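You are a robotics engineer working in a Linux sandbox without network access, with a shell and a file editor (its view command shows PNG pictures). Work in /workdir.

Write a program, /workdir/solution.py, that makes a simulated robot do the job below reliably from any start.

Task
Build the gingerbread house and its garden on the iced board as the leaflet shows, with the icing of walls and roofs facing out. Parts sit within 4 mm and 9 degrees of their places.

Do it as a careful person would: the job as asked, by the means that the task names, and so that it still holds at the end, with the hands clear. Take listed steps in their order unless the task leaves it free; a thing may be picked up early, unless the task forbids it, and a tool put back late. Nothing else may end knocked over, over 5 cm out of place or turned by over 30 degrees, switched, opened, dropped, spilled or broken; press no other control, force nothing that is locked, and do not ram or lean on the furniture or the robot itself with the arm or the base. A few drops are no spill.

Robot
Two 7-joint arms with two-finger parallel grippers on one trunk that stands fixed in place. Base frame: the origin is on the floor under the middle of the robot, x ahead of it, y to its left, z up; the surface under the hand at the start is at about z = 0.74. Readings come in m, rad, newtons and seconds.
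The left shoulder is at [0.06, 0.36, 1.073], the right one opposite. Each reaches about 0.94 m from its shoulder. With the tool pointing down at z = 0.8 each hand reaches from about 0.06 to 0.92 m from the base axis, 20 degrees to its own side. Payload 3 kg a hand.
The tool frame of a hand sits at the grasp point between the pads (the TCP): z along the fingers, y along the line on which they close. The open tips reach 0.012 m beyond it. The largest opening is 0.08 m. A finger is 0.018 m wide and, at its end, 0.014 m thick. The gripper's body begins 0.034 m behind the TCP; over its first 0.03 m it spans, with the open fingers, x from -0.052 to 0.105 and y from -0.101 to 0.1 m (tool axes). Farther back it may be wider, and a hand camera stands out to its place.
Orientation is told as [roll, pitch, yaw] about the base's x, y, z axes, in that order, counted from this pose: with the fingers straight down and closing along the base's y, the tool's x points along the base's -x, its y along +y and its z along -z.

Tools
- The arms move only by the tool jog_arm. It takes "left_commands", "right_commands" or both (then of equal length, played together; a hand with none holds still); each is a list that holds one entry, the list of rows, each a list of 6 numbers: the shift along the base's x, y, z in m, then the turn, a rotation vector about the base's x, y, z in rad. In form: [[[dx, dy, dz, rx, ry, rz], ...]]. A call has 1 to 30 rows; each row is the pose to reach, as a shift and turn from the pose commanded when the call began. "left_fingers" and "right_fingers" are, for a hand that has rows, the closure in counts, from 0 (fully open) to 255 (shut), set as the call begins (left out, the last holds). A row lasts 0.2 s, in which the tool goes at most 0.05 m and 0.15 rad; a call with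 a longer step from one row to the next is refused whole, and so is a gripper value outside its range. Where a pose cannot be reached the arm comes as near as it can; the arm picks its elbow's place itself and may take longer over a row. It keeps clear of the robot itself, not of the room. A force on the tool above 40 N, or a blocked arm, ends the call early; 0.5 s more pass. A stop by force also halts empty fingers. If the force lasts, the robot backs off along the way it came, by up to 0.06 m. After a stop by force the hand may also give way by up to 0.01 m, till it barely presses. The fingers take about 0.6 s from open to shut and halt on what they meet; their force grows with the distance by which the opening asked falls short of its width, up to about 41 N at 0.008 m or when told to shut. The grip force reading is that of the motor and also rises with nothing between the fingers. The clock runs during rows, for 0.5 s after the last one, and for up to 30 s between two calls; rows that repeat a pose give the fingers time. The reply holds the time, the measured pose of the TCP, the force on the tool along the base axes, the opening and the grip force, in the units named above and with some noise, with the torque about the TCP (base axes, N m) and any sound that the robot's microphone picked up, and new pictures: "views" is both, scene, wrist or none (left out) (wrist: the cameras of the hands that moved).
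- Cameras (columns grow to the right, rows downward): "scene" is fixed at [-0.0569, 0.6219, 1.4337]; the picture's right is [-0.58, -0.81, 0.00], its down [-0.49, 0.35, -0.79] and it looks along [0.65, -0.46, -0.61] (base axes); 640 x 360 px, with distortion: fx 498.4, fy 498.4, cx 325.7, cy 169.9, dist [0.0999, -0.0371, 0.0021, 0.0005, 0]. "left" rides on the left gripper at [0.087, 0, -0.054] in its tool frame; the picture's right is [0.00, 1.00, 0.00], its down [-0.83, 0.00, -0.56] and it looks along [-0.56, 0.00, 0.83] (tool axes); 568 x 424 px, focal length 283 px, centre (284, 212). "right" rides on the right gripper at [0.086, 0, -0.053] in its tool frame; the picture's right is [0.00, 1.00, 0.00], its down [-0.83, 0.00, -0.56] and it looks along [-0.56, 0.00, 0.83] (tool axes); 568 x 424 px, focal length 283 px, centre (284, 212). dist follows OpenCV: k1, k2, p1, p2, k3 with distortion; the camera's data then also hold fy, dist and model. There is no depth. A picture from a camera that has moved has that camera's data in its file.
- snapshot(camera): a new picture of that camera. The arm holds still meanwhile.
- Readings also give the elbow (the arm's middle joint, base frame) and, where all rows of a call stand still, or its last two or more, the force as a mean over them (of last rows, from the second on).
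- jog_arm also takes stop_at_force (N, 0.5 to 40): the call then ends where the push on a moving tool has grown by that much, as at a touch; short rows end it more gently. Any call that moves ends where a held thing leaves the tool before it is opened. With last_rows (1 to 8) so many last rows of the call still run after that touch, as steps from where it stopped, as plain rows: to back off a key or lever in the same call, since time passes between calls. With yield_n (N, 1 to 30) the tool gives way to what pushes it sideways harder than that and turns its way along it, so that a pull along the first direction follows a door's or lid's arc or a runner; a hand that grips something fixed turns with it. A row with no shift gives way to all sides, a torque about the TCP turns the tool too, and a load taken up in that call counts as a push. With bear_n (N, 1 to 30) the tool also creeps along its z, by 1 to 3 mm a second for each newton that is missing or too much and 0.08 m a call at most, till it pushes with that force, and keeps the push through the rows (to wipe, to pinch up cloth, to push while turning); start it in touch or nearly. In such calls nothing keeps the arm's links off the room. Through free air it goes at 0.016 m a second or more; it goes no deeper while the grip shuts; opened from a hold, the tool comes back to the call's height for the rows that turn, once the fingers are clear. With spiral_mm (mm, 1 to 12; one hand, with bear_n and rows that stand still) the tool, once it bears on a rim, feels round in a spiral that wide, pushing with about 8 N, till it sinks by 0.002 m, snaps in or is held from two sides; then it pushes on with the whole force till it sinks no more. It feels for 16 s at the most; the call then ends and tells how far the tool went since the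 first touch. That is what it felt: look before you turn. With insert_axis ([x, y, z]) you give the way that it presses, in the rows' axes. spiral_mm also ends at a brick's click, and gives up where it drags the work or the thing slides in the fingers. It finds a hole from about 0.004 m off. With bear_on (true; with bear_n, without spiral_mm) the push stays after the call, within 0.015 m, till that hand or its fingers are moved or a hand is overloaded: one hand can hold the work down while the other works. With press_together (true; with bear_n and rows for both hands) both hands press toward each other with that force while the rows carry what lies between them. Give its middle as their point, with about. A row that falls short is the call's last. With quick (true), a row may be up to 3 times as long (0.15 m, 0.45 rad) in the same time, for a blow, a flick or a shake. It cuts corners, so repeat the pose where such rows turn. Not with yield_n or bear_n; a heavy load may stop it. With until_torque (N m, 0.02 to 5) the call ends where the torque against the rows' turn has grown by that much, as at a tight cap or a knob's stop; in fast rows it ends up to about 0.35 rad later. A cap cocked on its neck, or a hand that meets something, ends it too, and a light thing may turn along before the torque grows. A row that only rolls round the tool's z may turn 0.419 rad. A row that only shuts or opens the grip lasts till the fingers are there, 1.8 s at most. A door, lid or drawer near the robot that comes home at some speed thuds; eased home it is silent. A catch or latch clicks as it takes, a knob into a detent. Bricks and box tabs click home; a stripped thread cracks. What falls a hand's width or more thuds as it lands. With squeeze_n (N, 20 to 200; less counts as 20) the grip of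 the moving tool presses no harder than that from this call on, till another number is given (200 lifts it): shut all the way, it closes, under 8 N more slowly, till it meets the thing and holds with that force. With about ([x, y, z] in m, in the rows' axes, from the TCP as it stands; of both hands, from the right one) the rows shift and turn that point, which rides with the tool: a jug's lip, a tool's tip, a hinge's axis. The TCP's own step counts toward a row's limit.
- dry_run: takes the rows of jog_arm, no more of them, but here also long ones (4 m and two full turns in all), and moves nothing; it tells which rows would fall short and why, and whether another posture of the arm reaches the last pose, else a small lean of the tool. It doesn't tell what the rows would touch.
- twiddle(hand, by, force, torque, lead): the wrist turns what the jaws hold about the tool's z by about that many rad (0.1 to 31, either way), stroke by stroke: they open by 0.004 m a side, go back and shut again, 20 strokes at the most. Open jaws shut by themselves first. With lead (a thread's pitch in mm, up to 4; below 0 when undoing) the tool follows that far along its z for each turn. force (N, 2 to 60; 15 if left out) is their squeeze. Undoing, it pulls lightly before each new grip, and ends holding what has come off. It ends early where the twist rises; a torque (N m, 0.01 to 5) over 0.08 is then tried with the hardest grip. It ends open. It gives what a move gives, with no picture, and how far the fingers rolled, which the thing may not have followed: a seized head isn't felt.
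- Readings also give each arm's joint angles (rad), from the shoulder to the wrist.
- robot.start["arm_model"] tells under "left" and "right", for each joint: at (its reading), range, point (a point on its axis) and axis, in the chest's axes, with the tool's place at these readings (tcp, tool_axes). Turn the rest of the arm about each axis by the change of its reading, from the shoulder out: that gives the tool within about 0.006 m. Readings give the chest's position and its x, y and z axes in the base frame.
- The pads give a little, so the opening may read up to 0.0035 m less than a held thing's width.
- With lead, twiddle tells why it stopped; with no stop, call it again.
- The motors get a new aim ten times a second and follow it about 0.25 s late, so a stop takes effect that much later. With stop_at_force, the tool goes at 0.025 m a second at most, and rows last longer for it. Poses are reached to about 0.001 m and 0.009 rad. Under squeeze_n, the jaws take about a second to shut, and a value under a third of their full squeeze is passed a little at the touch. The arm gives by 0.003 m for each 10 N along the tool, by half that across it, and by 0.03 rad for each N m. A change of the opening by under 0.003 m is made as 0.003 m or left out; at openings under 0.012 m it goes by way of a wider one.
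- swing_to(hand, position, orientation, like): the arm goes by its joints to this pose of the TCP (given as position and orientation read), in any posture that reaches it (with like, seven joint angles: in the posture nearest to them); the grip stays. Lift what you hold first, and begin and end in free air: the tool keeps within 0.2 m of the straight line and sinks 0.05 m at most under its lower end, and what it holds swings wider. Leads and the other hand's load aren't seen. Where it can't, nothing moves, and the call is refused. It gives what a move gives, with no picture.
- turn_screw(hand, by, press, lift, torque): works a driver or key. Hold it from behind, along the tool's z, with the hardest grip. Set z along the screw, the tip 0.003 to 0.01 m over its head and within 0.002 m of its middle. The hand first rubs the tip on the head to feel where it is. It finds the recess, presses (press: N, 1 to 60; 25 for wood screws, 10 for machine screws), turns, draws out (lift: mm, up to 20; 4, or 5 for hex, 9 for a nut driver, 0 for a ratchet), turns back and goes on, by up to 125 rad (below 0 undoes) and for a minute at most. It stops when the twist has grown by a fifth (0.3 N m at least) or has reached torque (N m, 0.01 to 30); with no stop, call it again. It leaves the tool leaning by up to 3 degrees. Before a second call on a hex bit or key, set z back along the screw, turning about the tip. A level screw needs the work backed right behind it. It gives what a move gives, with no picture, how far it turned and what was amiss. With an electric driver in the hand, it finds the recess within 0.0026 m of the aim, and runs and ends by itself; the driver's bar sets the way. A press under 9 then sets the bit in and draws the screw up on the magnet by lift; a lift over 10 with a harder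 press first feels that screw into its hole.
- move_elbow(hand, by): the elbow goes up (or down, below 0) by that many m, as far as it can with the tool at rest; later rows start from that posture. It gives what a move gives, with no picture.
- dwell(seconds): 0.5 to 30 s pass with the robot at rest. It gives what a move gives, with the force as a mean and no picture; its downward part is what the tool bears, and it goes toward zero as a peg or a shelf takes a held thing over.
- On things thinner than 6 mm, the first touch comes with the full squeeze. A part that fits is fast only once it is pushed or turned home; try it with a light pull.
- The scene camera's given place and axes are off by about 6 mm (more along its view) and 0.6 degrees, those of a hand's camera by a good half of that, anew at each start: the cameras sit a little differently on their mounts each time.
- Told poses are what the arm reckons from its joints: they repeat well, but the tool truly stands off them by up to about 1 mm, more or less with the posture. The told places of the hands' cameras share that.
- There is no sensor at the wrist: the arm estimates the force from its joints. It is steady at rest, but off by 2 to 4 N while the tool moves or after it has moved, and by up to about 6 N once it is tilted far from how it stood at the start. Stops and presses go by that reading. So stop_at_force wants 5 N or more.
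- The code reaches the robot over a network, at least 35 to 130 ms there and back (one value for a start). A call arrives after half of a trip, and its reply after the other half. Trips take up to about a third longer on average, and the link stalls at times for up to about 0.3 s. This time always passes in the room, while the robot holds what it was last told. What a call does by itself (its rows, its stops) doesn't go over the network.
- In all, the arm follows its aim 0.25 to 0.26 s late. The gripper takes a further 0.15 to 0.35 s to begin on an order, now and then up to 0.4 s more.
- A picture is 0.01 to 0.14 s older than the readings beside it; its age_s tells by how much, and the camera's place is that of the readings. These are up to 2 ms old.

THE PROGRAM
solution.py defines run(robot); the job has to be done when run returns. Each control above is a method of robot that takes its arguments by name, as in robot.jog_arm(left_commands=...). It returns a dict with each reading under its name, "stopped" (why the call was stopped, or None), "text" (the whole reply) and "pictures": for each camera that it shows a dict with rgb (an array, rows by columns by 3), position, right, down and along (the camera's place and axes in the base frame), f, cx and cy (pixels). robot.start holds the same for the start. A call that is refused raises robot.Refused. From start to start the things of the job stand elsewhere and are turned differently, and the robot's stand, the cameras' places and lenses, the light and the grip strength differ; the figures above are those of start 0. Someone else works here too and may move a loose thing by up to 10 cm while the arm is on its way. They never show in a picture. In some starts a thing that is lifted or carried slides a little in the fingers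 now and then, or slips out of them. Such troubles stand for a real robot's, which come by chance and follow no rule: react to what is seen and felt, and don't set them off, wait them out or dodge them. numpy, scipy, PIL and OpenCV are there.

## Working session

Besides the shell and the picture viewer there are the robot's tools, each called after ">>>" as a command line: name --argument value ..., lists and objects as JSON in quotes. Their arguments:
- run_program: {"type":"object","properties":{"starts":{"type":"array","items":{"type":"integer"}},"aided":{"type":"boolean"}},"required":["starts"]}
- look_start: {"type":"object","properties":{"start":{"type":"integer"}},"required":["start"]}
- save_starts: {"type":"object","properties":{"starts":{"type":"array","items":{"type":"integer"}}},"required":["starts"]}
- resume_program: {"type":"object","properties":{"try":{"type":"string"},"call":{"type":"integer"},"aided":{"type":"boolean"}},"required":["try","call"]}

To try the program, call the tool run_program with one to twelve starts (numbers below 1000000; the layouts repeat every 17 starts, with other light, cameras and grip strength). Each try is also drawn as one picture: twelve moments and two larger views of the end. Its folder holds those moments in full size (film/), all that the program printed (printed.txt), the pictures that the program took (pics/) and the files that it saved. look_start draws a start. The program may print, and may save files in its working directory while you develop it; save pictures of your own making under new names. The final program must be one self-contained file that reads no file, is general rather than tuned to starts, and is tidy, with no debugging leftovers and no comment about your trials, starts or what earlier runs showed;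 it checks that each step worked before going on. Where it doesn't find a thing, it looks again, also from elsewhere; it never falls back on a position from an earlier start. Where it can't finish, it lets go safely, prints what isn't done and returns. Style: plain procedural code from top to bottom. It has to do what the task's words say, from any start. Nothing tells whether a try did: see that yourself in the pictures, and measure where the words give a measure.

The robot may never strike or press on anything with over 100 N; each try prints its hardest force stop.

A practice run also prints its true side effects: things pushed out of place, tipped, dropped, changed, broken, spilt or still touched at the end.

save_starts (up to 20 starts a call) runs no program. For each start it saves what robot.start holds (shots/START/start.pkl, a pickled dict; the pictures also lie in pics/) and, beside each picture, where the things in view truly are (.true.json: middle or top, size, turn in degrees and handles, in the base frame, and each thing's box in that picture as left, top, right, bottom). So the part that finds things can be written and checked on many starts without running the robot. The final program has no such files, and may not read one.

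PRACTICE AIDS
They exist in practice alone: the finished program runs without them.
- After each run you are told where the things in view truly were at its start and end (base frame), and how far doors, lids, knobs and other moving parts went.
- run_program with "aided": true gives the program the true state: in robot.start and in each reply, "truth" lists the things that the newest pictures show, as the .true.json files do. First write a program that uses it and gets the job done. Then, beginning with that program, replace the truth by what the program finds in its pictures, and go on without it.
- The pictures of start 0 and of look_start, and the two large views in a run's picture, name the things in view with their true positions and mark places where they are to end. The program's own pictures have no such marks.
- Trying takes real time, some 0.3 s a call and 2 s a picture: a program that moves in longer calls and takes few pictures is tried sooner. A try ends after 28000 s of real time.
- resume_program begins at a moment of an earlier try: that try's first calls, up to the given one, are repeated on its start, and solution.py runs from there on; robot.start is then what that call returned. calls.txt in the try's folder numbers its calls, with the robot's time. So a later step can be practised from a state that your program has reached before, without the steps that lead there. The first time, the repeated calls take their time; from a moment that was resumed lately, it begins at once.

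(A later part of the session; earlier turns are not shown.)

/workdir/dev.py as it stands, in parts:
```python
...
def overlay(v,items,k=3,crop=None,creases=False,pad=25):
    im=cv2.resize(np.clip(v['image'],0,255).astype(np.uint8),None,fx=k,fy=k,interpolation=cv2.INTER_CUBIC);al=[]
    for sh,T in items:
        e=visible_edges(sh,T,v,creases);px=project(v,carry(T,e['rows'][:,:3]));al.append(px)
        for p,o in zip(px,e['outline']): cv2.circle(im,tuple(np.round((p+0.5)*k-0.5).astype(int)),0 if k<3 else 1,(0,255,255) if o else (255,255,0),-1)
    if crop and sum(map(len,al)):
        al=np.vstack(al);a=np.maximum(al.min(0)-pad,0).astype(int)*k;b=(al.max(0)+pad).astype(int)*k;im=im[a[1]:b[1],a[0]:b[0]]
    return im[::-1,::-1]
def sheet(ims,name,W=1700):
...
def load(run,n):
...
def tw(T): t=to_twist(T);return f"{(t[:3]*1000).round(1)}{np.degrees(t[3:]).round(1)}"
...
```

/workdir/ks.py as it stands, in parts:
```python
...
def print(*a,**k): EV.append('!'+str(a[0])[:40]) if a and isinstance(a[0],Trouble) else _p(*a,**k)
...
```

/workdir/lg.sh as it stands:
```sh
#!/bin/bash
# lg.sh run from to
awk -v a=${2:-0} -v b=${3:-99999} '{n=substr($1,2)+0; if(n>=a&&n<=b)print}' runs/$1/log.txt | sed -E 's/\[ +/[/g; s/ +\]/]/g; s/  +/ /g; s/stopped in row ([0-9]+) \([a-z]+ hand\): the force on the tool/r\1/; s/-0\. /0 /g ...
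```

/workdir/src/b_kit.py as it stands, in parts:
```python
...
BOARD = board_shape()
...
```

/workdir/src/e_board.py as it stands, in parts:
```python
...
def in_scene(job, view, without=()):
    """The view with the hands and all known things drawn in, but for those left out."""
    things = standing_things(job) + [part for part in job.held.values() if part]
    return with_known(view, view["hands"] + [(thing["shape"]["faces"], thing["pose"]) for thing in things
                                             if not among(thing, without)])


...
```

View /workdir/pics/a.png

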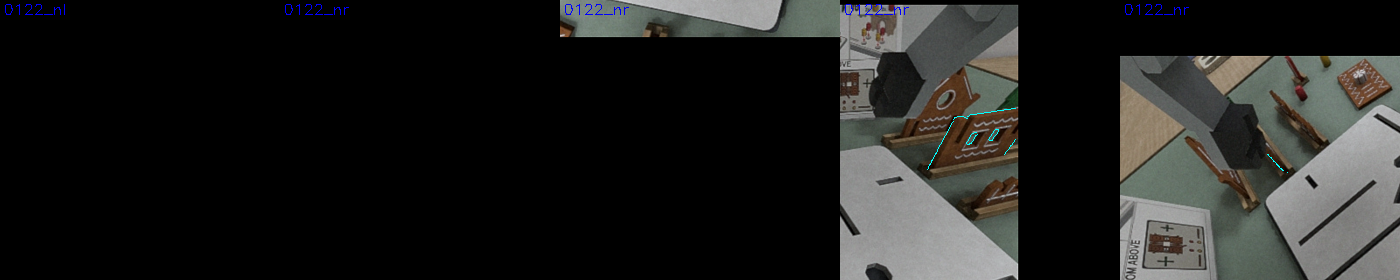

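```bash
cd /workdir && ./lg.sh 037_start163 60 520 175 | grep -vE "watch|opening|END|try without|PLAN .* None" | head -120
```

```text
[68 102s] search door s0.47 [488.1 -410.8 741.9][0.2 5.7 91.2]
[68 102s] search yellow gumdrop s0.54 [452.4 -461.4 763.1][2.4 -154.1 75.]
[68 102s] TABLE 46s missing ['door', 'yellow gumdrop'] 2
[68 102s] CALIB 0.68 3s [570.4 0.3 761.7][0 0.1 0.] [('[-0.9 0.5 -0.8][-0.1 0.2 0.3]', array([0.1, 0.1, -0.8]), array([0.4, -0.6, -1.1])), ('[1.5 -1.4 0.6][0.1 0.2 -0.4]', arr
[68 102s] search door s0.50 [486.8 -411.1 742.2][1.8 5.4 86.8]
[68 102s] TABLE 2s missing ['door'] 1
[99 206s] NEAR [0.49 -0.41 0.77] 5s missing [] 0
[99 206s] STEP left wall
[99 206s] PLAN side wall 5s l w6 p[-16 0 66] z[0 -0.5 -0.87] c0.6 g8.0 s0.0 > l w6 p[-16 0 66] z[-0.5 0 -0.87] c0.7 g8.0 s0.0 GOAL
[109 235s] grip s0.76 c1.0 n37 stay/2 [-0.1 0 0.1][0. -0.1 -0.] TRUE[-0.2 -0.2 0.3] y-90 tilt0
[116 247s] INJECT side wall [-0.03 -0.12 0.03]
[120 253s] fell [('gingerbread side wall', [0.601, 0.127, 0.799], -90.0, 0), ('gingerbread side wall', [0.63, -0.245, 0.781], -90.0, 0)]
[122 257s] TROUBLE the side wall slipped out of the left hand s0.76 n37
[152 314s] search side wall s0.78 [601.9 127.9 761.5][-0.2 -0.7 90.]
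[152 314s] NEAR [0.61 0.03 0.78] 3s missing [] 0
[152 314s] STEP left wall
[152 314s] PLAN side wall 3s l w6 p[0 0 61] z[0. 0. -1.] c0.0 g8.0 s0.0 > l w6 p[0 0 61] z[0 0 -1.] c0.0 g8.0 s0.0 GOAL
[162 348s] grip s0.87 c1.0 n341 stay/2 [0.1 -0.1 -0.1][0.1 0.1 -0.1] TRUE[-0.7 -0.6 0.4] y-90 tilt0
[171 364s] held s0.68 n585 stay/3 ch [-0.3 -0.2 -0.][0. 0.1 -0.1] goal [0.6 0.3 28.7][0.2 0. 0.2] TRUE[-1. -0.5 -0.3] y-180 tilt0
[174 368s] held s0.85 n563 MOVED from 0.75/2 ch [0.4 0.9 -1.1][0.7 -0.2 -0.2] goal [0.3 0.5 10.2][1. -0.2 0.] TRUE[-0.6 -0.2 0.2] y-180 tilt0
[176 369s] STOP left r7 changed by as much F [-1.9, -0.8, -0.1] at [0.6101, 0.0341, 0.8228]
[179 374s] held s0.77 n494 stay/2 ch [0.1 -0.1 -0.3][-0.1 0. -0.] goal [0.1 -0.2 7.4][-0.2 0.2 -0.1] TRUE[-1.7 -0.3 1.] y-180 tilt2
[183 377s] held s0.75 n566 stay/2 ch [-0.1 -0.1 0.2][-0.1 0. -0.] goal [0.4 -1.5 11.1][0.1 -0.1 -0.1] TRUE[-1.8 -0.7 1.3] y-180 tilt1
[184 377s] STOP left r7 changed by as much F [-0.7, -0.3, 2.0] at [0.611, 0.0329, 0.822]
[187 382s] held s0.80 n479 MOVED from 0.70/2 ch [-0.8 0.4 -0.6][-0.1 0.7 0.3] goal [-1. -0.4 6.1][0 0.6 0.2] TRUE[-1.8 -0.9 1.3] y-180 tilt2
[190 385s] held s0.74 n581 stay/2 ch [0 0. 0.1][-0.1 0.1 -0.] goal [-0.9 -0.8 13.4][-0.1 0.6 0.1] TRUE[-1.9 -1.6 1.] y-180 tilt2
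[194 389s] held s0.63 n562 stay/5 ch [0.5 -0.4 0.][0. 0 0.1] goal [-0.8 0.3 11.4][-0.2 -0.1 0.2] TRUE[-0.5 -0.7 1.] y-180 tilt1
[195 389s] STOP left r7 changed by as much F [0.4, -0.5, 1.2] at [0.6106, 0.0339, 0.8219]
[198 394s] held s0.79 n473 MOVED from 0.71/2 ch [-1.6 -0.2 0.1][-0.3 1.1 0.1] goal [-0.7 0.8 6.1][-0.5 1. 0.2] TRUE[-1.3 -0.5 1.3] y-180 tilt2
[203 399s] held s0.69 n561 stay/5 ch [0.6 0. -0.1][0.1 0 0.1] goal [-1.9 -0.2 11.][-0.1 -0.2 0.4] TRUE[-0.4 -1.2 1.4] y-180 tilt1
[205 400s] STOP left r8 changed by as much F [-1.4, -0.7, 1.6] at [0.6093, 0.0336, 0.8227]
[208 405s] held s0.80 n468 stay/2 ch [-0.6 -0.3 -0.][0. 0.1 -0.1] goal [-0.6 0.1 6.9][-0.1 0 -0.2] TRUE[-1.8 -0.5 1.4] y180 tilt1
[212 408s] held s0.77 n562 stay/2 ch [0 0.1 0.2][0 0. 0.] goal [0.5 0 10.6][-0.1 0 -0.1] TRUE[-0.9 -0.4 1.7] y180 tilt1
[213 408s] STOP left r7 changed by as much F [-0.9, -0.8, 0.5] at [0.6108, 0.0332, 0.8213]
[216 413s] held s0.68 n459 stay/5 ch [0. 0.1 0.1][0. 0.1 -0.] goal [-0.1 -0.2 5.8][0.3 -0.2 0.3] TRUE[-1.2 -0.9 1.6] y-180 tilt2
[220 417s] held s0.79 n568 MOVED from 0.64/2 ch [-1.9 0.1 0.3][0.1 1.6 -0.] goal [-1. 0.1 12.][0 1.9 -0.2] TRUE[-1.6 -0.4 1.4] y180 tilt3
[224 421s] held s0.72 n562 stay/5 ch [0.2 0.1 -0.2][0 0 0.1] goal [-0.9 0 11.1][-0.1 0.1 -0.] TRUE[-1.6 -0.3 1.3] y180 tilt1
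[227 425s] held s0.74 n465 stay/2 ch [-0.4 -0.3 0.1][0. 0.1 -0.2] goal [1.1 -0.2 4.8][-0.2 0.4 -0.1] TRUE[-1.8 -1.2 0.6] y180 tilt3
[231 429s] held s0.69 n566 stay/2 ch [0.3 0.3 0.1][0.1 0.1 0.] goal [-1.8 -0.7 10.8][0. 0.3 -0.1] TRUE[-1.8 -0.6 0.6] y180 tilt2
[233 430s] STOP left r8 changed by as much F [-1.1, -0.5, 0.9] at [0.6093, 0.0334, 0.821]
[236 435s] held s0.74 n470 MOVED from 0.64/3 ch [-1.2 0.1 -0.2][0. 1.4 0.1] goal [-2.8 -0.2 5.8][-0.2 1.7 0.] TRUE[-1.8 -1.2 0.6] y180 tilt3
[239 438s] held s0.71 n555 stay/5 ch [-0.2 0.2 0.3][0.1 0.1 0.] goal [-2.5 -0.4 13.9][0.2 1.4 -0.] TRUE[-1.9 -0.7 0.5] y180 tilt3
[243 442s] held s0.71 n567 stay/5 ch [0.1 -0.2 -0.1][0 0. -0.1] goal [1.4 1.2 10.3][0.1 -0.4 0.] TRUE[-1.6 -0.5 1.1] y180 tilt1
[245 443s] STOP left r7 changed by as much F [-0.4, -0.8, 1.2] at [0.6106, 0.0337, 0.8221]
[248 447s] held s0.74 n469 stay/5 ch [-0.2 0.2 0.1][0. 0. 0.1] goal [0.3 0.6 6.4][0.2 0 -0.] TRUE[-1.7 -0.7 0.9] y180 tilt2
[252 451s] held s0.69 n565 stay/5 ch [-0.3 -0.2 -0.][0 0.1 -0.] goal [-1.7 1.3 11.2][0.1 0.1 -0.1] TRUE[-1.7 -0.5 1.2] y180 tilt2
[253 451s] STOP left r7 changed by as much F [-0.3, 0.7, 1.6] at [0.6095, 0.0345, 0.8209]
[256 456s] held s0.75 n466 MOVED from 0.62/5 ch [-1.4 0 0.3][-0.2 1.4 0.2] goal [-2.6 0.9 5.4][-0.4 1.5 -0.1] TRUE[-1.8 -0.5 1.] y179 tilt3
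[261 461s] held s0.77 n569 stay/2 ch [-0.2 0 -0.3][0. 0.1 -0.] goal [0.8 -0.5 11.][0. -0.2 0.1] TRUE[-1.1 -0.8 0.3] y180 tilt1
[262 461s] STOP left r7 changed by as much F [-2.2, 0.2, 1.6] at [0.6113, 0.0329, 0.8216]
[265 466s] held s0.70 n474 stay/2 ch [-0.3 -0.3 0.][0.1 0.1 -0.] goal [0.5 -0.4 6.3][-0.1 -0.3 -0.] TRUE[-1.7 -0.9 1.1] y180 tilt2
[270 471s] held s0.70 n567 stay/2 ch [0 0.2 0.2][0. 0.1 -0.] goal [-0.6 -1.4 11.][0. 0 -0.4] TRUE[-1.8 -0.8 1.4] y179 tilt2
[272 472s] STOP left r6 changed by as much F [-1.8, -0.2, 0.9] at [0.6104, 0.0307, 0.8236]
[275 476s] held s0.83 n571 stay/2 ch [0.1 -0.1 -0.4][-0.1 -0.1 0.] goal [-0.4 -2. 8.5][-0.1 -0.1 -0.3] TRUE[-1. -0.3 0.9] y179 tilt1
[279 480s] held s0.72 n564 stay/5 ch [0.2 0. 0.3][0. -0.1 -0.] goal [-0.6 2.2 11.4][0 -0.1 0.2] TRUE[-0.7 -0.6 1.] y180 tilt1
[280 480s] STOP left r7 changed by as much F [-0.8, 0.7, -0.1] at [0.6101, 0.0358, 0.8221]
[283 485s] held s0.72 n472 stay/5 ch [-0.1 0. 0.1][0. 0.1 0.] goal [-0.2 2.1 6.8][0 0.2 -0.] TRUE[-1.4 -0.4 1.6] y180 tilt2
[286 488s] held s0.68 n559 stay/5 ch [-0.7 0.2 0.2][0 0.2 -0.] goal [-0.4 1.7 13.3][-0.3 0. 0.] TRUE[-1.1 -1.2 1.1] y180 tilt2
[289 491s] held s0.68 n570 stay/5 ch [0.1 -0.2 -0.3][0 0.1 0.] goal [-2. 0.4 11.1][-0.4 0.1 -0.1] TRUE[-1.5 -0.9 1.3] y180 tilt2
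[291 492s] STOP left r8 changed by as much F [0.1, -0.8, -0.6] at [0.6086, 0.0341, 0.8212]
[294 497s] held s0.68 n464 stay/3 ch [-0.2 0.2 0.][0. 0.1 0.] goal [-1.6 0.4 6.3][0 -0.1 -0.] TRUE[-1.8 -0.7 1.1] y180 tilt2
[298 501s] held s0.74 n581 MOVED from 0.65/5 ch [-1.5 0.1 -0.2][0. 1.8 0.1] goal [0.5 -0.5 11.4][0 1.7 0.1] TRUE[-1. -0.8 1.] y180 tilt2
[302 505s] held s0.77 n581 stay/2 ch [0 -0.3 -0.][0. -0.1 0.] goal [2.2 -0.4 11.][0. 0.2 0.1] TRUE[-0.8 -0.8 1.4] y180 tilt1
[303 505s] STOP left r6 changed by as much F [-1.8, -1.2, 1.7] at [0.6126, 0.0332, 0.8235]
[306 509s] held s0.77 n503 stay/2 ch [0.1 -0.1 -0.][0 -0.1 0.] goal [1.9 -0.3 7.5][-0.1 -0.1 0.1] TRUE[-1.3 -1.1 0.9] y180 tilt1
[310 513s] held s0.79 n588 stay/2 ch [0.1 -0.1 -0.1][-0.1 0. -0.] goal [-3.7 -0.3 11.][-0.2 -0.2 0.2] TRUE[-1.6 -1.1 1.4] y180 tilt1
[311 513s] STOP left r7 changed by as much F [-1.0, -0.8, 1.9] at [0.6064, 0.0341, 0.8221]
[314 518s] held s0.75 n479 stay/2 ch [-0.1 0.2 0.2][0 0. -0.] goal [-3.6 0.4 6.8][-0.2 -0.2 0.] TRUE[-1.7 -0.8 1.6] y180 tilt1
[318 522s] held s0.68 n573 stay/5 ch [-0.1 0.1 -0.][0 0.1 -0.] goal [3.2 0.2 11.3][0.1 -0.4 0.1] TRUE[-1.4 -0.4 1.1] y180 tilt1
[320 523s] STOP left r7 changed by as much F [-0.7, -1.5, 1.3] at [0.6135, 0.0333, 0.8238]
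[323 528s] held s0.77 n551 stay/2 ch [0.1 0 -0.2][0 0. 0.1] goal [2.8 -0.2 7.9][0.2 0. 0.2] TRUE[-1.3 -0.9 1.4] y180 tilt1
[324 529s] TROUBLE the side wall does not go in s0.77 n551
[328 534s] held s0.72 n565 stay/5 ch [-0.1 -0.2 0.3][0.1 0. -0.1] goal [2.6 0.1 12.8][0.2 0.3 -0.2] TRUE[-1.3 -1.2 1.5] y179 tilt1
[341 544s] NEAR [0.61 0.03 0.75] 0s missing [] 0
[341 544s] STEP left wall
[341 544s] PLAN side wall 0s l w6 p[0 0 62] z[-0.16 0.01 -0.99] c0.0 > l w6 p[0 0 62] z[0.16 -0.01 -0.99] c1.1 g8.0 s0.0 GOAL
[347 561s] held s0.72 n595 stay/2 ch [-0.1 0.3 0.4][0.1 0.1 0.] goal [-0.8 0.6 28.7][0. 0.3 -0.2] TRUE[-1.8 -0.8 1.6] y179 tilt1
[351 566s] held s0.76 n574 stay/2 ch [0. -0.3 -0.2][0 0 -0.1] goal [0. 0.2 10.8][0.1 0.2 -0.3] TRUE[-1.6 -0.4 0.6] y179 tilt1
[353 566s] STOP left r7 changed by as much F [0.3, -1.3, 1.7] at [0.6109, 0.0336, 0.8212]
[356 571s] held s0.76 n476 stay/2 ch [0. 0.2 0.1][0. 0.1 0.1] goal [-0.2 -0.3 6.4][-0.1 0.2 0.1] TRUE[-1.3 -1. 0.9] y180 tilt2
[361 576s] held s0.77 n574 stay/2 ch [-0.2 0.2 0.1][0. 0.1 -0.] goal [-0.4 -0.7 11.][-0.1 -0.1 0.3] TRUE[-1.9 -0.7 1.4] y180 tilt2
[362 576s] STOP left r7 changed by as much F [-0.5, -0.9, 1.5] at [0.6112, 0.0334, 0.8202]
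[365 581s] held s0.77 n468 MOVED from 0.67/2 ch [-2.4 0.2 -0.5][0. 1.9 0.2] goal [-1.7 -0.9 5.1][0 1.5 0.6] TRUE[-1.7 -0.4 1.3] y180 tilt2
[368 584s] held s0.74 n583 stay/2 ch [0.1 -0.2 0.2][0.1 0.1 -0.1] goal [-2.7 -1.5 12.8][0. 1.6 0.1] TRUE[-1.7 -0.8 1.6] y179 tilt2
[372 588s] held s0.75 n580 stay/2 ch [0.1 0.1 0.][0. 0 -0.1] goal [-0.5 0.9 12.][0.1 0.1 -0.5] TRUE[-1. -1.1 0.4] y179 tilt1
[374 589s] STOP left r8 changed by as much F [-0.4, 0.0, 0.0] at [0.6099, 0.035, 0.8215]
[377 594s] held s0.76 n479 stay/2 ch [-0.2 0.1 0.2][0.1 0.1 -0.] goal [-1. 0.8 6.7][0.1 0.2 -0.1] TRUE[-1.5 -1. 0.7] y179 tilt2
[381 598s] held s0.75 n582 stay/2 ch [-0.1 0.2 -0.][0 0.1 0.1] goal [-1.3 -0.1 11.1][0.1 0.3 -0.] TRUE[-1.4 -1.1 1.3] y179 tilt2
[383 599s] STOP left r6 changed by as much F [0.4, 0.4, 1.1] at [0.6092, 0.0335, 0.822]
[386 603s] held s0.77 n510 stay/2 ch [-0.2 -0.4 0.2][0. 0.1 -0.1] goal [-0.7 0.2 7.1][0.1 -0.3 -0.] TRUE[-1.6 -1.4 1.3] y179 tilt1
[391 608s] held s0.69 n588 stay/2 ch [0 -0.1 -0.1][0.1 0.1 0.] goal [0.8 -0.3 11.2][-0.1 0.2 -0.1] TRUE[-1.4 -0.1 1.2] y179 tilt2
[394 612s] held s0.75 n482 MOVED from 0.66/5 ch [-1.4 0.5 -0.4][0. 1.8 0.1] goal [0.3 0.2 4.2][-0.1 2.2 -0.1] TRUE[-1.2 -0.5 1.2] y179 tilt3
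[399 616s] held s0.76 n596 stay/2 ch [-0.2 0.1 0.1][0 0. 0.] goal [-0.9 0.1 11.2][-0.2 0.1 -0.4] TRUE[-1.6 -0.5 1.2] y179 tilt1
[401 618s] STOP left r8 changed by as much F [-1.0, -0.2, 0.7] at [0.6104, 0.0337, 0.8213]
[404 622s] held s0.73 n483 stay/2 ch [-0.4 0. 0.1][0. 0.1 -0.] goal [-0.7 -0.1 6.1][-0.1 0.2 0.2] TRUE[-1.9 -1.3 1.3] y180 tilt2
[408 626s] held s0.73 n591 stay/2 ch [-0.2 -0.1 0.1][0.1 0.1 -0.] goal [-1.6 -0.8 11.][-0.1 0.3 0.] TRUE[-2. -0.5 1.4] y179 tilt2
[410 627s] STOP left r7 changed by as much F [0.3, -1.3, 1.4] at [0.6094, 0.0318, 0.824]
[413 632s] held s0.77 n591 stay/2 ch [0.1 0. -0.4][-0.1 0.1 0.] goal [-1.3 -1.2 8.6][-0.2 0. -0.2] TRUE[-1.1 -1.2 1.8] y179 tilt2
[416 635s] held s0.74 n600 stay/2 ch [-0.1 0.1 0.1][0. 0.1 -0.1] goal [-1.3 -1.1 12.5][-0.2 0.1 -0.3] TRUE[-1.2 -1.3 1.9] y179 tilt2
[419 638s] held s0.72 n597 stay/2 ch [-0.2 -0.4 0.2][0. 0.1 -0.1] goal [0.6 0.7 11.1][-0.1 0.2 -0.3] TRUE[-1.2 -1.1 1.3] y179 tilt2
[421 639s] STOP left r8 changed by as much F [-0.5, -1.3, 2.4] at [0.6116, 0.0349, 0.8212]
[424 643s] held s0.76 n491 stay/2 ch [-0.2 -0.1 0.1][0.1 0.1 -0.2] goal [0.7 0.5 6.4][0 0.6 -0.1] TRUE[-1.6 -0.9 1.] y180 tilt2
[428 647s] held s0.80 n611 MOVED from 0.70/2 ch [-1.1 0.4 -0.1][0.3 1.4 -0.5] goal [-2.2 1.9 11.3][0.3 1.3 -0.6] TRUE[-1.1 -1. 1.] y180 tilt2
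[432 651s] held s0.82 n638 stay/2 ch [0.1 0.1 0.][0. -0.1 -0.] goal [-0.8 1. 11.1][-0.1 -0.1 0.3] TRUE[-1.6 -0.3 1.2] y-180 tilt1
[433 651s] STOP left r7 changed by as much F [-2.0, -0.4, 0.3] at [0.6098, 0.0353, 0.8222]
[436 656s] held s0.79 n544 stay/2 ch [-0.3 -0.2 0.2][0 0.1 -0.1] goal [-1.6 1.3 6.9][-0.1 0 0.2] TRUE[-1.8 -0.6 1.5] y-180 tilt2
[440 659s] held s0.81 n607 MOVED from 0.71/2 ch [0.1 0.9 -0.4][0 0.2 0.5] goal [0.3 -0.2 10.9][-0.2 0.1 0.2] TRUE[-1.8 -1.2 1.5] y180 tilt2
[441 659s] STOP left r7 changed by as much F [-0.5, -1.6, 0.9] at [0.6111, 0.0327, 0.823]
[444 664s] held s0.78 n600 stay/2 ch [-0.1 0.2 -0.][0. 0.1 0.] goal [1.7 -0.8 7.7][-0.1 -0.3 0.2] TRUE[-1.9 -1.5 1.6] y180 tilt1
[449 669s] held s0.77 n604 stay/2 ch [0.2 -0.1 0.2][0.1 -0.1 -0.] goal [0.3 -1.9 11.3][-0.1 0.2 0.1] TRUE[-1.9 -1.4 1.1] y180 tilt2
[450 669s] STOP left r7 changed by as much F [0.3, -1.1, 1.9] at [0.6102, 0.0317, 0.823]
[453 674s] held s0.72 n507 stay/5 ch [-0.1 0. 0.][0 0 0.] goal [0.6 -1.7 6.8][0. -0.2 0.3] TRUE[-1.8 -1.6 1.5] y-180 tilt1
[458 679s] held s0.75 n603 stay/2 ch [-0.1 -0.1 -0.2][0. 0 -0.1] goal [-0.2 1.4 11.1][0.1 0.4 -0.2] TRUE[-1.5 -1.6 1.3] y180 tilt1
[460 680s] STOP left r8 changed by as much F [-2.5, -0.2, 1.7] at [0.6104, 0.0344, 0.8215]
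[463 685s] held s0.72 n500 stay/2 ch [0.1 0. 0.1][0 0. 0.] goal [-0.9 1.9 6.4][0.1 0.4 -0.2] TRUE[-1.8 -1.2 2.] y180 tilt2
[466 688s] held s0.73 n588 stay/5 ch [-0.2 0.3 0.3][0.1 0.1 0.1] goal [0.7 2.5 12.9][0.1 -0.2 0.2] TRUE[-2. -1.8 1.5] y180 tilt1
[469 690s] held s0.81 n603 stay/2 ch [0. -0.4 -0.1][0 0. -0.] goal [-1.9 0.3 10.7][0.1 -0.1 0.2] TRUE[-1.4 -1.5 1.6] y180 tilt1
[470 690s] STOP left r7 changed by as much F [-1.1, -1.2, 0.5] at [0.6086, 0.0341, 0.8216]
[473 695s] held s0.75 n510 stay/2 ch [-0.1 0.2 0.1][0.1 0.1 -0.1] goal [-1.9 0.4 6.8][0.1 0.3 0.2] TRUE[-1.7 -1.6 1.5] y-180 tilt2
[478 700s] held s0.77 n617 stay/2 ch [-0.2 0.2 -0.2][0 0.2 0.1] goal [1.4 -0.5 11.2][-0.2 0. -0.2] TRUE[-1.9 -1.9 1.1] y180 tilt2
```

```bash
cd /workdir && export OMP_NUM_THREADS=1 OPENBLAS_NUM_THREADS=1 && cat > t78.py <<'E'
from dev import *
import sys
ims=[]
for n in sys.argv[2].split(','):
    job,vs,d=load(sys.argv[1],n+'_held');p=job.held[d['hand']]
    print([(t['name'],t['centre'],t['yaw'],t['tilt']) for t in job.reading['truth'] if p['kind'] in t['name'] or 'board' in t['name']],tw(d['fit']))
    for v in vs:
        v=in_scene(job,v,[p]);ims.append(overlay(v,[(p['shape'],d['fit']),(BOARD,job.board['pose'])],2))
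sheet(ims,'a',2300)
E
python t78.py 037_start163 0208; cat src/i_track.py
```

```text
[('gingerbread side wall', [0.608, 0.033, 0.799], 180.0, 1), ('gingerbread side wall', [0.63, -0.245, 0.781], -90.0, 0)] [609.8  33.4 760.6][  0.    0.2 179.8]
# ---------------------------------------------------------------------------------------------------
# Keeping track of the parts
# ---------------------------------------------------------------------------------------------------

SEATED = 3 * MM, 6 * DEG          # how near its place a part has to be seen
WIDE_LOOKS = [(0.04, 0.33, 0, 45, 0.38), (-0.08, 0.36, 0, 80, 0.33), (0.05, 0.38, 75, 48, 0.35),
              (0.17, 0.33, 10, 80, 0.3), (0.07, 0.33, -75, 48, 0.36)]
WIDER_LOOKS = [(-0.1, 0.12, -20, 75, 0.3), (0.15, 0.12, -30, 65, 0.3), (0.1, 0.55, 40, 60, 0.33),
               (-0.1, 0.55, 40, 75, 0.33), (-0.02, 0.3, 130, 60, 0.3)]


def middle_of(part):
    return carry(part["pose"], part["shape"]["middle"])


def missing_parts(job):
    return [part for part in job.parts if part["pose"] is None]


def parts_near(job, point, radius):
    return [part for part in resting_parts(job)
            if np.linalg.norm(middle_of(part) - point) < radius + part["shape"]["radius"]]


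def nearest_twin(shape, pose, goal):
    """Of all poses that serve as the goal, the one that is turned most like the pose."""
    if is_round(shape):
        relative = inverse(goal) @ pose
        return goal @ turn(z=np.arctan2(relative[1, 0] - relative[0, 1], relative[0, 0] + relative[1, 1]))
    return min((goal @ twin for twin in shape["twins"]), key=lambda twin: gap_between(twin, pose)[1])


def misfit(shape, pose, goal):
    """How far a part's middle is from where it should be, and by what angle the part is turned."""
    centre = shift(*shape["middle"])
    return gap_between(pose @ centre, nearest_twin(shape, pose, goal) @ centre)


def part_in_place(job, step):
    for part in resting_parts(job):
        if part["kind"] == step["kind"]:
            distance, angle = misfit(part["shape"], part["pose"], job.board["pose"] @ step["pose"])
            if distance < SEATED[0] and angle < SEATED[1]:
                return part
    return None


def is_built_on(job, part):
    """Whether the part is in its place with another one on it. That one hides it, and would show if it had moved."""
    names = {step["name"] for step in STEPS if step["kind"] == part["kind"] and part_in_place(job, step) is part}
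    return any(names & set(step["rests_on"]) and part_in_place(job, step) for step in STEPS)


def on_board(job, view):
    """The view with its camera set right by the board's edges, and the sag: how that moves the hand's tool."""
    spread = np.repeat([0.5 * MM, 0.001], 3)
    seen = fit_pose(BOARD, job.board["pose"], [in_scene(job, view, [job.board])], spread, (4, 3, 2, 2), view["camera"])[0]
    change, tool = job.board["pose"] @ inverse(seen), view["told_tool"][:3, 3]
    return dict(view, camera=change @ view["camera"], sag=carry(change, tool) - tool)


def look_around(job, point, looks=((-70, 42), (0, 80), (15, 42), (90, 50)), distance=0.24):
    """Views of a point from several sides, by the free hands."""
    views = []
    for hand in [hand for hand in HANDS if not job.held[hand]]:
        if not job.held[OTHER[hand]]:
            park(job, OTHER[hand])
        views += [look_at(job, hand, point, SIDE[hand] * heading * DEG, dip * DEG, distance) for heading, dip in looks]
    return [on_board(job, view) for view in views if view]


def look_over_table(job, looks):
    """Views of the table on both sides of the board."""
    views = []
    for hand in [hand for hand in HANDS if not job.held[hand]]:
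        for ahead, out, heading, dip, distance in looks:
            target = np.r_[job.board["pose"][:2, 3] + (ahead, SIDE[hand] * out), job.table + 0.02]
            views.append(look_at(job, hand, target, SIDE[hand] * heading * DEG, dip * DEG, distance))
        park(job, hand)
    return [view for view in views if view]


def fit_in_place(job, part, views):
    """The fit of a resting part at its pose, in the views that show it best."""
    views = best_views([in_scene(job, view, [part]) for view in views], middle_of(part), 6)
    return max((judged_fit(part["shape"], part["pose"], views, np.repeat([spread * MM, spread * 0.015], 3), reaches)
                for spread, reaches in ((0.3, (2.5, 2, 2)), (1, (4, 3, 2, 2)))), key=lambda fit: fit.sureness)


def glance_over(job, views, doubt=0.12):
    """Notes the places of nearby parts that these views speak against, for a closer look."""
    for part in resting_parts(job):
        close = [view for view in views if np.linalg.norm(view["camera"][:3, 3] - middle_of(part)) < 0.36]
        fit = close and not is_built_on(job, part) and fit_in_place(job, part, close)
        if fit and fit.sureness < doubt and fit.evidence > 60:
            job.doubts += [middle_of(part)] * all(np.linalg.norm(middle_of(part) - place) > 0.08 for place in job.doubts)


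def review(job, part, views, doubt):
    """Checks a resting part in views from all round. It gets a new pose if it has moved, and none if it is gone."""
    shape, pose, stayed = part["shape"], part["pose"], fit_in_place(job, part, views)
    same = misfit(shape, stayed.pose, pose)[0] < 1.5 * MM
    if stayed.sureness > CERTAIN and same or stayed.evidence < 40:
        return
    starts = [stayed.pose] + [pose @ turn(x=angle * DEG) for angle in (-12, 12) if shape["plate"]]
    moved = max((refit(job, shape, start, stayed.views, [part]) for start in starts), key=lambda fit: fit.merit)
    moved = best_nearby(job, shape, moved, [part])
    if moved.sureness > max(SURE, stayed.sureness + 0.2) and moved.evidence > 0.7 * stayed.evidence:
        part["pose"] = settled(job, shape, moved.pose)
    elif stayed.sureness > SURE and not same:
        part["pose"] = settled(job, shape, stayed.pose)
    elif stayed.sureness < doubt:
        part["pose"] = None


def search_near(job, point, views):
    """Looks for missing parts around a point, in views of it, and checks the other parts there."""
    hints = []
    for doubt, needed in ((0.1, SURE), (0.25, LIKELY)):
        for part in sorted(parts_near(job, point, 0.15), key=lambda each: -middle_of(each)[2]):
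            if not is_built_on(job, part):
                review(job, part, views, doubt)
        hints = search_missing(job, views, point, np.array([0.16, 0.16, 0.16]), needed)
    return hints


def find_parts(job, places=()):
    """Looks at the places, and then farther afield, till no part is missing."""
    places, looks = list(places), [WIDE_LOOKS, WIDER_LOOKS]
    for _ in range(10):
        if places:
            place = places.pop(0)
            hints = search_near(job, place, look_around(job, place))
            places += [hint for hint in hints if np.linalg.norm(hint - place) > 0.05][:1]
        elif looks and missing_parts(job):
            job.overview += look_over_table(job, looks.pop(0))
            places = search_table(job)
        if not missing_parts(job):
            break
    job.overview = []


def look_after(job, part, lost):
    """Looks over the place where the part was last, once the hands are empty."""
    place = np.r_[middle_of(part)[:2], floor_height(job, middle_of(part)) + 0.02]
    if lost:
        part["pose"] = None
    find_parts(job, [place])


def is_laid_out(job, part):
    """Whether the part seems to stand in a rack if it is a plate, and else to rest the right way up."""
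    shape = part["shape"]
    return is_racked(job, part) if shape["plate"] else part["pose"][2, :3] @ shape["rests"][0][2, :3] > 0.95


def search_table(job):
    return search_missing(job, job.overview, job.board["pose"][:3, 3] + (0.03, 0, 0), np.array([0.3, 0.7, 0.1]), SURE)


def survey(job):
    """Finds the board, the leaflet, the racks and all parts. The plates in the racks help to calibrate the cameras.

    A part that seems to rest oddly from afar is looked for anew from close by."""
    close = find_board(job)
    wide = look_over_table(job, WIDE_LOOKS)
    job.leaflet.update(pose=find_leaflet(job, close + wide[::len(WIDE_LOOKS)]), margin=3 * MM)
    job.overview = wide + close[::3]
    search_table(job)
    job.fixtures += racks_under(job, job.parts)
    calibrate(job, close + wide, [job.board] + [part for part in job.parts if is_racked(job, part)], (4, 3, 3, 2, 2, 2))
    for part in resting_parts(job):
        part["pose"] = settled(job, part["shape"], part["pose"])
    if missing_parts(job):
        find_parts(job, search_table(job))
    for part in job.parts:
        if part["pose"] is not None and not is_laid_out(job, part):
            look_after(job, part, True)
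    job.fixtures[2:] = racks_under(job, job.parts)
    job.overview = []
```

View /workdir/pics/a.png

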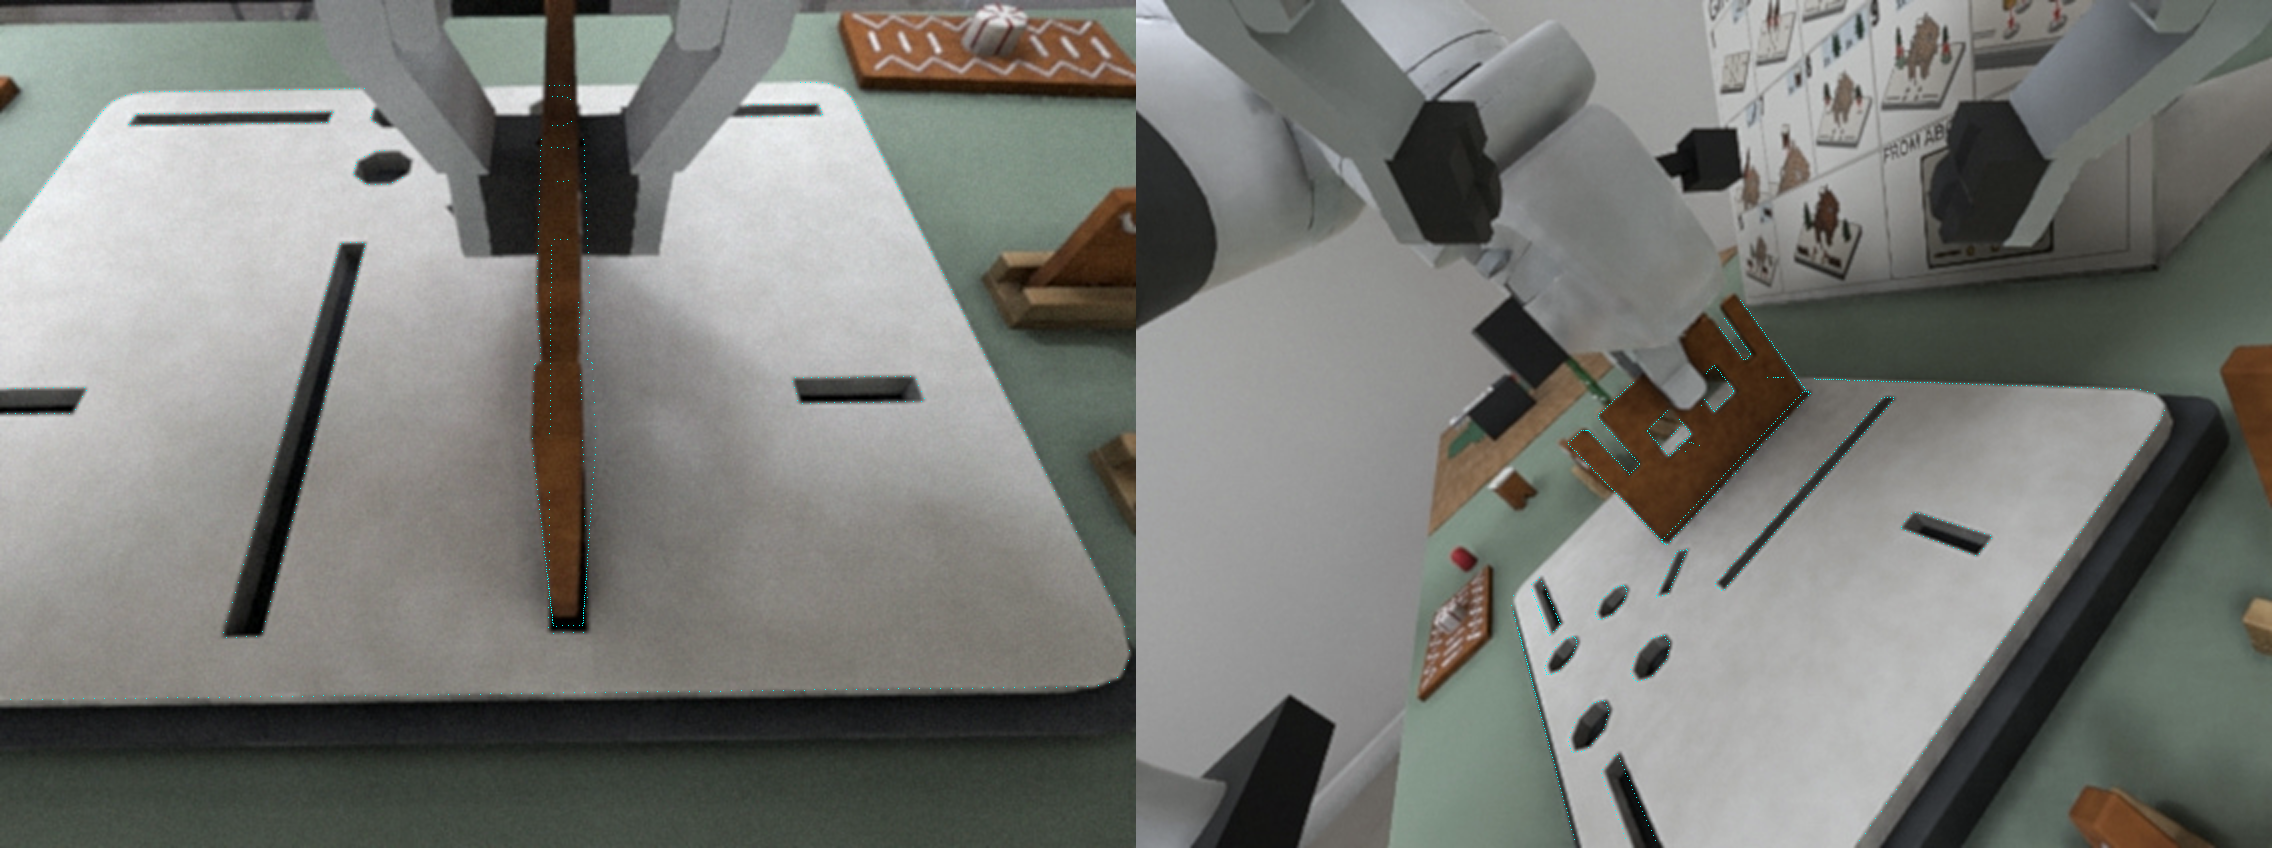

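```bash
cd /workdir && export OMP_NUM_THREADS=1 OPENBLAS_NUM_THREADS=1 && cat > t79.py <<'E'
from dev import *
import sys
ims=[]
for n in sys.argv[2].split(','):
    job,vs,d=load(sys.argv[1],n+'_held');p=job.held[d['hand']];h=d['hand']
    print(n,'in hand',tw(job.in_hand[h]),'sag',job.sag[h]*1e3)
    v=in_scene(job,vs[0],[p]);im=overlay(v,[(p['shape'],d['fit'])],4);ims.append(im[100:1400,950:1300])
sheet(ims,'a',2300)
E
python t79.py 037_start163 0171,0174,0208,0356; sed -n 1,208p src/c_vision.py
```

```text
0171 in hand [-0.6  0.2 61.4][ -0.1 179.9   0.1] sag [0.294 0.305 0.898]
0174 in hand [-0.3 -0.6 62.5][   0.4 -179.9   -1.2] sag [0.354 0.335 0.735]
0208 in hand [-2.3 -0.1 63. ][  0.4 178.1   0.2] sag [0.313 0.483 0.933]
0356 in hand [-9.9 -0.5 61.2][  0.6 170.6   0.6] sag [-0.228  0.118  0.97 ]
# ---------------------------------------------------------------------------------------------------
# Pictures
# ---------------------------------------------------------------------------------------------------

COLOURS = ["", "any", "white", "brown", "green", "red", "yellow"]


def project(view, points):
    local = carry(inverse(view["camera"]), points)
    return local[..., :2] / np.maximum(local[..., 2:], 5 * MM) * view["f"] + view["centre"]


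def sample(image, pixels):
    """The image at these pixels, an array with two leading axes."""
    return cv2.remap(image, np.ascontiguousarray(pixels, np.float32), None, cv2.INTER_LINEAR,
                     borderMode=cv2.BORDER_REPLICATE)


def step_up(values, low, high):
    return np.clip((values - low) / (high - low), 0, 1)


def colour_maps(image):
    """For each colour of the kit, how much each pixel of a white-balanced picture looks like it (0 to 255)."""
    smooth = cv2.GaussianBlur(image, (0, 0), 0.7)
    red, green, blue = [np.log(smooth[..., k] + 4) for k in range(3)]
    warm, yellow = red - green, green - blue
    maps = dict(
        white=step_up(-np.hypot(warm, yellow), -0.17, -0.09) * np.interp(smooth[..., 1], (25, 45, 75), (0, 0.55, 1)),
        brown=step_up(warm - 0.25 * yellow, 0.17, 0.27) * step_up(yellow - 0.5 * warm, -0.1, 0.0)
        * step_up(-yellow + 1.5 * warm, -0.35, -0.2),
        green=step_up(-warm + 0.3 * yellow, 0.28, 0.45),
        red=step_up(warm, 0.35, 0.55) * step_up(0.5 * warm - yellow, 0.0, 0.15),
        yellow=step_up(yellow - 1.5 * warm, 0.15, 0.35) * step_up(yellow, 0.45, 0.6) * step_up(warm, -0.1, 0.05))
    return {name: np.rint(255 * values).astype(np.uint8) for name, values in maps.items()}


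def make_view(picture, balance=(1, 1, 1)):
    """A picture, white-balanced, with its colour maps and with its camera at the told place."""
    image = picture["rgb"]
    centre = np.array([picture["cx"], picture["cy"]])
    if "dist" in picture:
        lens = np.array([[picture["f"], 0, centre[0]], [0, picture["fy"], centre[1]], [0, 0, 1]])
        image = cv2.undistort(image, lens, np.array(picture["dist"], float))
    image = image.astype(np.float32) * np.array(balance, np.float32)
    axes = Rotation.from_matrix(np.c_[picture["right"], picture["down"], picture["along"]]).as_matrix()
    told = frame(axes, picture["position"])
    return dict(picture=picture, image=image, maps=colour_maps(image), size=np.array(image.shape[1::-1]),
                told=told, camera=told, f=picture["f"], centre=centre)


def cut_at_lens(ring):
    """The piece of a polygon, given in a camera's frame, that lies ahead of the camera."""
    ahead = ring[:, 2] - 5 * MM
    kept = []
    for i in range(len(ring)):
        if ahead[i - 1] * ahead[i] < 0:
            kept.append(ring[i - 1] + (ring[i] - ring[i - 1]) * ahead[i - 1] / (ahead[i - 1] - ahead[i]))
        if ahead[i] >= 0:
            kept.append(ring[i])
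    return np.array(kept).reshape(-1, 3)


def with_known(view, things):
    """The view with a drawing of what is known to be in it: for each pixel, the depth and the colour."""
    depth = np.full(view["size"][::-1], 9, np.float32)
    known = np.zeros(depth.shape, np.uint8)
    for faces, pose in things:
        to_camera = inverse(view["camera"]) @ pose
        eye = inverse(to_camera)[:3, 3]
        for rings, normal, colour in faces:
            offset = normal @ (rings[0][0] - eye)
            if offset > -1e-5:
                continue
            rings = [carry(to_camera, ring) for ring in rings]
            rings = [ring if ring[:, 2].min() > 5 * MM else cut_at_lens(ring) for ring in rings]
            if not len(rings[0]):
                continue
            rings = [ring[:, :2] / ring[:, 2:] * view["f"] + view["centre"] for ring in rings if len(ring)]
            low = np.maximum(rings[0].min(0), 0).astype(int)
            high = np.minimum(rings[0].max(0) + 2, view["size"]).astype(int)
            if (high <= low).any():
                continue
            mask = np.zeros((high - low)[::-1], np.uint8)
            cv2.fillPoly(mask, [np.rint((ring - low) * 8).astype(np.int32) for ring in rings], 1, shift=3)
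            facing = to_camera[:3, :3] @ normal / offset
            us, vs = [(np.arange(low[k], high[k]) - view["centre"][k]) / view["f"] for k in (0, 1)]
            here = 1 / np.maximum(facing[0] * us + facing[1] * vs[:, None] + facing[2], 0.1)
            patch = np.s_[low[1]:high[1], low[0]:high[0]]
            nearer = (mask > 0) & (here < depth[patch])
            depth[patch][nearer], known[patch][nearer] = here[nearer], COLOURS.index(colour)
    return dict(view, depth=cv2.erode(depth, np.ones((3, 3), np.uint8)), known=known, gains={})


def pixel_index(view, points):
    """Row and column of each point's pixel, and whether it is in the picture with nothing known before it."""
    local = (points - view["camera"][:3, 3].astype(points.dtype)) @ view["camera"][:3, :3].astype(points.dtype)
    scale = view["f"] / np.maximum(local[..., 2], 5 * MM)
    columns, rows = [(local[..., k] * scale + float(view["centre"][k] + 0.5)).astype(np.int32) for k in (0, 1)]
    inside = (columns > 2) & (columns < view["size"][0] - 3) & (rows > 2) & (rows < view["size"][1] - 3)
    index = rows * inside, columns * inside
    return index, inside & (local[..., 2] > 0.02) & (local[..., 2] < view["depth"][index] + 4 * MM)


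def explained(view, colour):
    """The pixels where a known thing accounts for this colour."""
    mask = np.isin(view["known"], [COLOURS.index(colour), COLOURS.index("any")])
    return cv2.dilate(mask.astype(np.uint8), np.ones((5, 5), np.uint8))


def visible_edges(shape, pose, view, creases=False):
    """The points of the shape's edges that stand out in the view, in the shape's frame."""
    eye = view["camera"][:3, 3]
    edges = shape["edges"]
    to_eye = carry(inverse(pose), eye) - edges[:, :3]
    facing = [np.sum(unit(to_eye) * edges[:, k:k + 3], 1) for k in (6, 9)]
    outline = (facing[0] > 0) != (facing[1] > 0)
    sharp = (np.minimum(*facing) > 0.12) & (np.sum(edges[:, 6:9] * edges[:, 9:12], 1) < 0.75)
    points = carry(pose, edges[:, :3])
    wanted = edges[:, 2] > -1e-6 if shape is BOARD else outline | (sharp & creases)
    keep = np.flatnonzero(wanted & pixel_index(view, points)[1])
    edges, outline, points, colours = edges[keep], outline[keep], points[keep], shape["edge_colours"][keep]
    if shape is BOARD:
        return dict(rows=edges, outline=outline | True, colours=colours, telling=outline | True)
    outward = unit(np.cross(edges[:, 3:6], to_eye[keep]))
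    outward *= np.sign(np.sum(outward * (edges[:, 6:9] + edges[:, 9:12]), 1) + 1e-9)[:, None]
    outward = outward @ pose[:3, :3].T
    beyond = points + 1.5 * outward * np.linalg.norm(to_eye[keep], axis=1, keepdims=True) / view["f"]
    clear = ~hides(shape, pose, eye, points + 0.3 * MM * outward * outline[:, None], 0.8 * MM)
    outline &= ~hides(shape, pose, eye, eye + 3 * (beyond - eye))
    clear &= outline | creases
    behind = np.array(COLOURS)[view["known"][pixel_index(view, beyond)[0]]]
    return dict(rows=edges[clear], outline=outline[clear], colours=colours[clear],
                telling=(outline & (behind != colours))[clear])


def match_edges(edges, pose, view, reach):
    """Looks across each edge point for the edge in the picture, up to reach pixels away.

    Gives the points, how their pixel moves across the edge per metre, the pixels still to go, their
    weights in a fit, and how clearly each edge was seen."""
    rows = edges["rows"]
    points = carry(pose, rows[:, :3])
    if not len(rows):
        return points, points, *np.zeros((3, 0))
    pixels = project(view, points)
    along = project(view, carry(pose, rows[:, :3] + rows[:, 3:6] * rows[:, 12:])) - pixels
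    length = np.linalg.norm(along, axis=1)
    along = unit(along)
    across = along[:, ::-1] * [1, -1]
    outward = project(view, carry(pose, rows[:, :3] + 0.2 * MM * (rows[:, 6:9] + rows[:, 9:12]))) - pixels
    across *= np.sign(np.sum(across * outward, 1) + 1e-9)[:, None]
    offsets = np.arange(-reach - 2, reach + 2.01, 0.5)
    line = pixels[:, None] + across[:, None] * offsets[:, None]
    profile = sum(sample(view["image"], line + k * along[:, None]) for k in (-0.8, 0, 0.8)) / 3
    slope = np.linalg.norm(profile[:, 5:-3] - profile[:, 3:-5], axis=2)
    level = np.linalg.norm(profile[:, 4:-4], axis=2) + 40
    own = np.zeros(line.shape[:2], np.float32)
    for colour in set(edges["colours"]):
        own[edges["colours"] == colour] = sample(view["maps"][colour], line[edges["colours"] == colour]) / 255
    inside, outside = own[:, :-8], own[:, 8:]
    likely = np.where(edges["outline"][:, None], (0.05 + inside) * (1.15 - outside), 0.5 * inside * outside)
    peak = (slope[:, 1:-1] >= slope[:, :-2]) & (slope[:, 1:-1] > slope[:, 2:])
    score = (np.minimum(slope / level, 0.2) * likely * np.exp(-(offsets[4:-4] / reach) ** 2))[:, 1:-1] * peak
    best = score.argmax(1) + 1
    index = np.arange(len(rows))
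    before, at, after = [slope[index, best + k] for k in (-1, 0, 1)]
    found = offsets[4:-4][best] + 0.25 * np.clip((before - after) / np.minimum(before - 2 * at + after, -1e-6), -1, 1)
    strength = step_up(at / level[index, best], 0.02, 0.08) * np.minimum(likely[index, best] * 1.5, 1)
    strength *= peak[index, best - 1]
    local = carry(inverse(view["camera"]), points)
    gradient = np.c_[across, -np.sum(across * local[:, :2], 1) / local[:, 2]] * view["f"] / local[:, 2:]
    return points, gradient @ view["camera"][:3, :3].T, found, strength * np.minimum(length / 2, 1), strength


def motion_effect(points, gradient, about):
    """How the pixels move across their edges for a small shift and turn given in the frame about."""
    return np.c_[gradient @ about[:3, :3], np.cross(points - about[:3, 3], gradient) @ about[:3, :3]]


def robust_solve(effect, misses, weights, offset, spread, width):
    """The step that best removes the misses (pixels) while offset + step stays within its spread."""
    step = np.zeros(len(offset))
    for _ in range(4):
        trust = weights / (1 + ((misses - effect @ step) / width) ** 2) ** 2
        normal = effect.T @ (effect * trust[:, None]) + np.diag(spread ** -2.0)
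        step = np.linalg.solve(normal, effect.T @ (trust * misses) - offset / spread ** 2)
    return step


def fit_pose(shape, pose, views, spread, reaches, about=None, creases=False):
    """Moves a shape till its edges lie on those in the views.

    The pose stays near its first value by spread: shifts and turns in the frame about, or the shape's middle.
    Gives the pose, the share of its edges that was found, and how many of their points were in sight."""
    about = pose @ shift(*shape["middle"]) if about is None else about
    held, twist = inverse(about) @ pose, np.zeros(6)
    for count, reach in enumerate(reaches):
        if count % 2 == 0:
            edges = [visible_edges(shape, pose, view, creases) for view in views]
        matches = [(*match_edges(seen, pose, view, reach), seen["telling"]) for seen, view in zip(edges, views)]
        points, gradient, misses, weights, strength, telling = [np.concatenate(column) for column in zip(*matches)]
        effect = motion_effect(points, gradient, shifted(about, about[:3, :3] @ twist[:3]))
        step = robust_solve(effect, misses, weights, twist, spread, max(reach / 3, 0.7))
        twist += step
        pose = about @ from_twist(twist) @ held
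    found = (strength > 0.35) & (np.abs(misses - effect @ step) < 1.2)
    return pose, (found & telling).sum() / (telling.sum() + 5), telling.sum()
```

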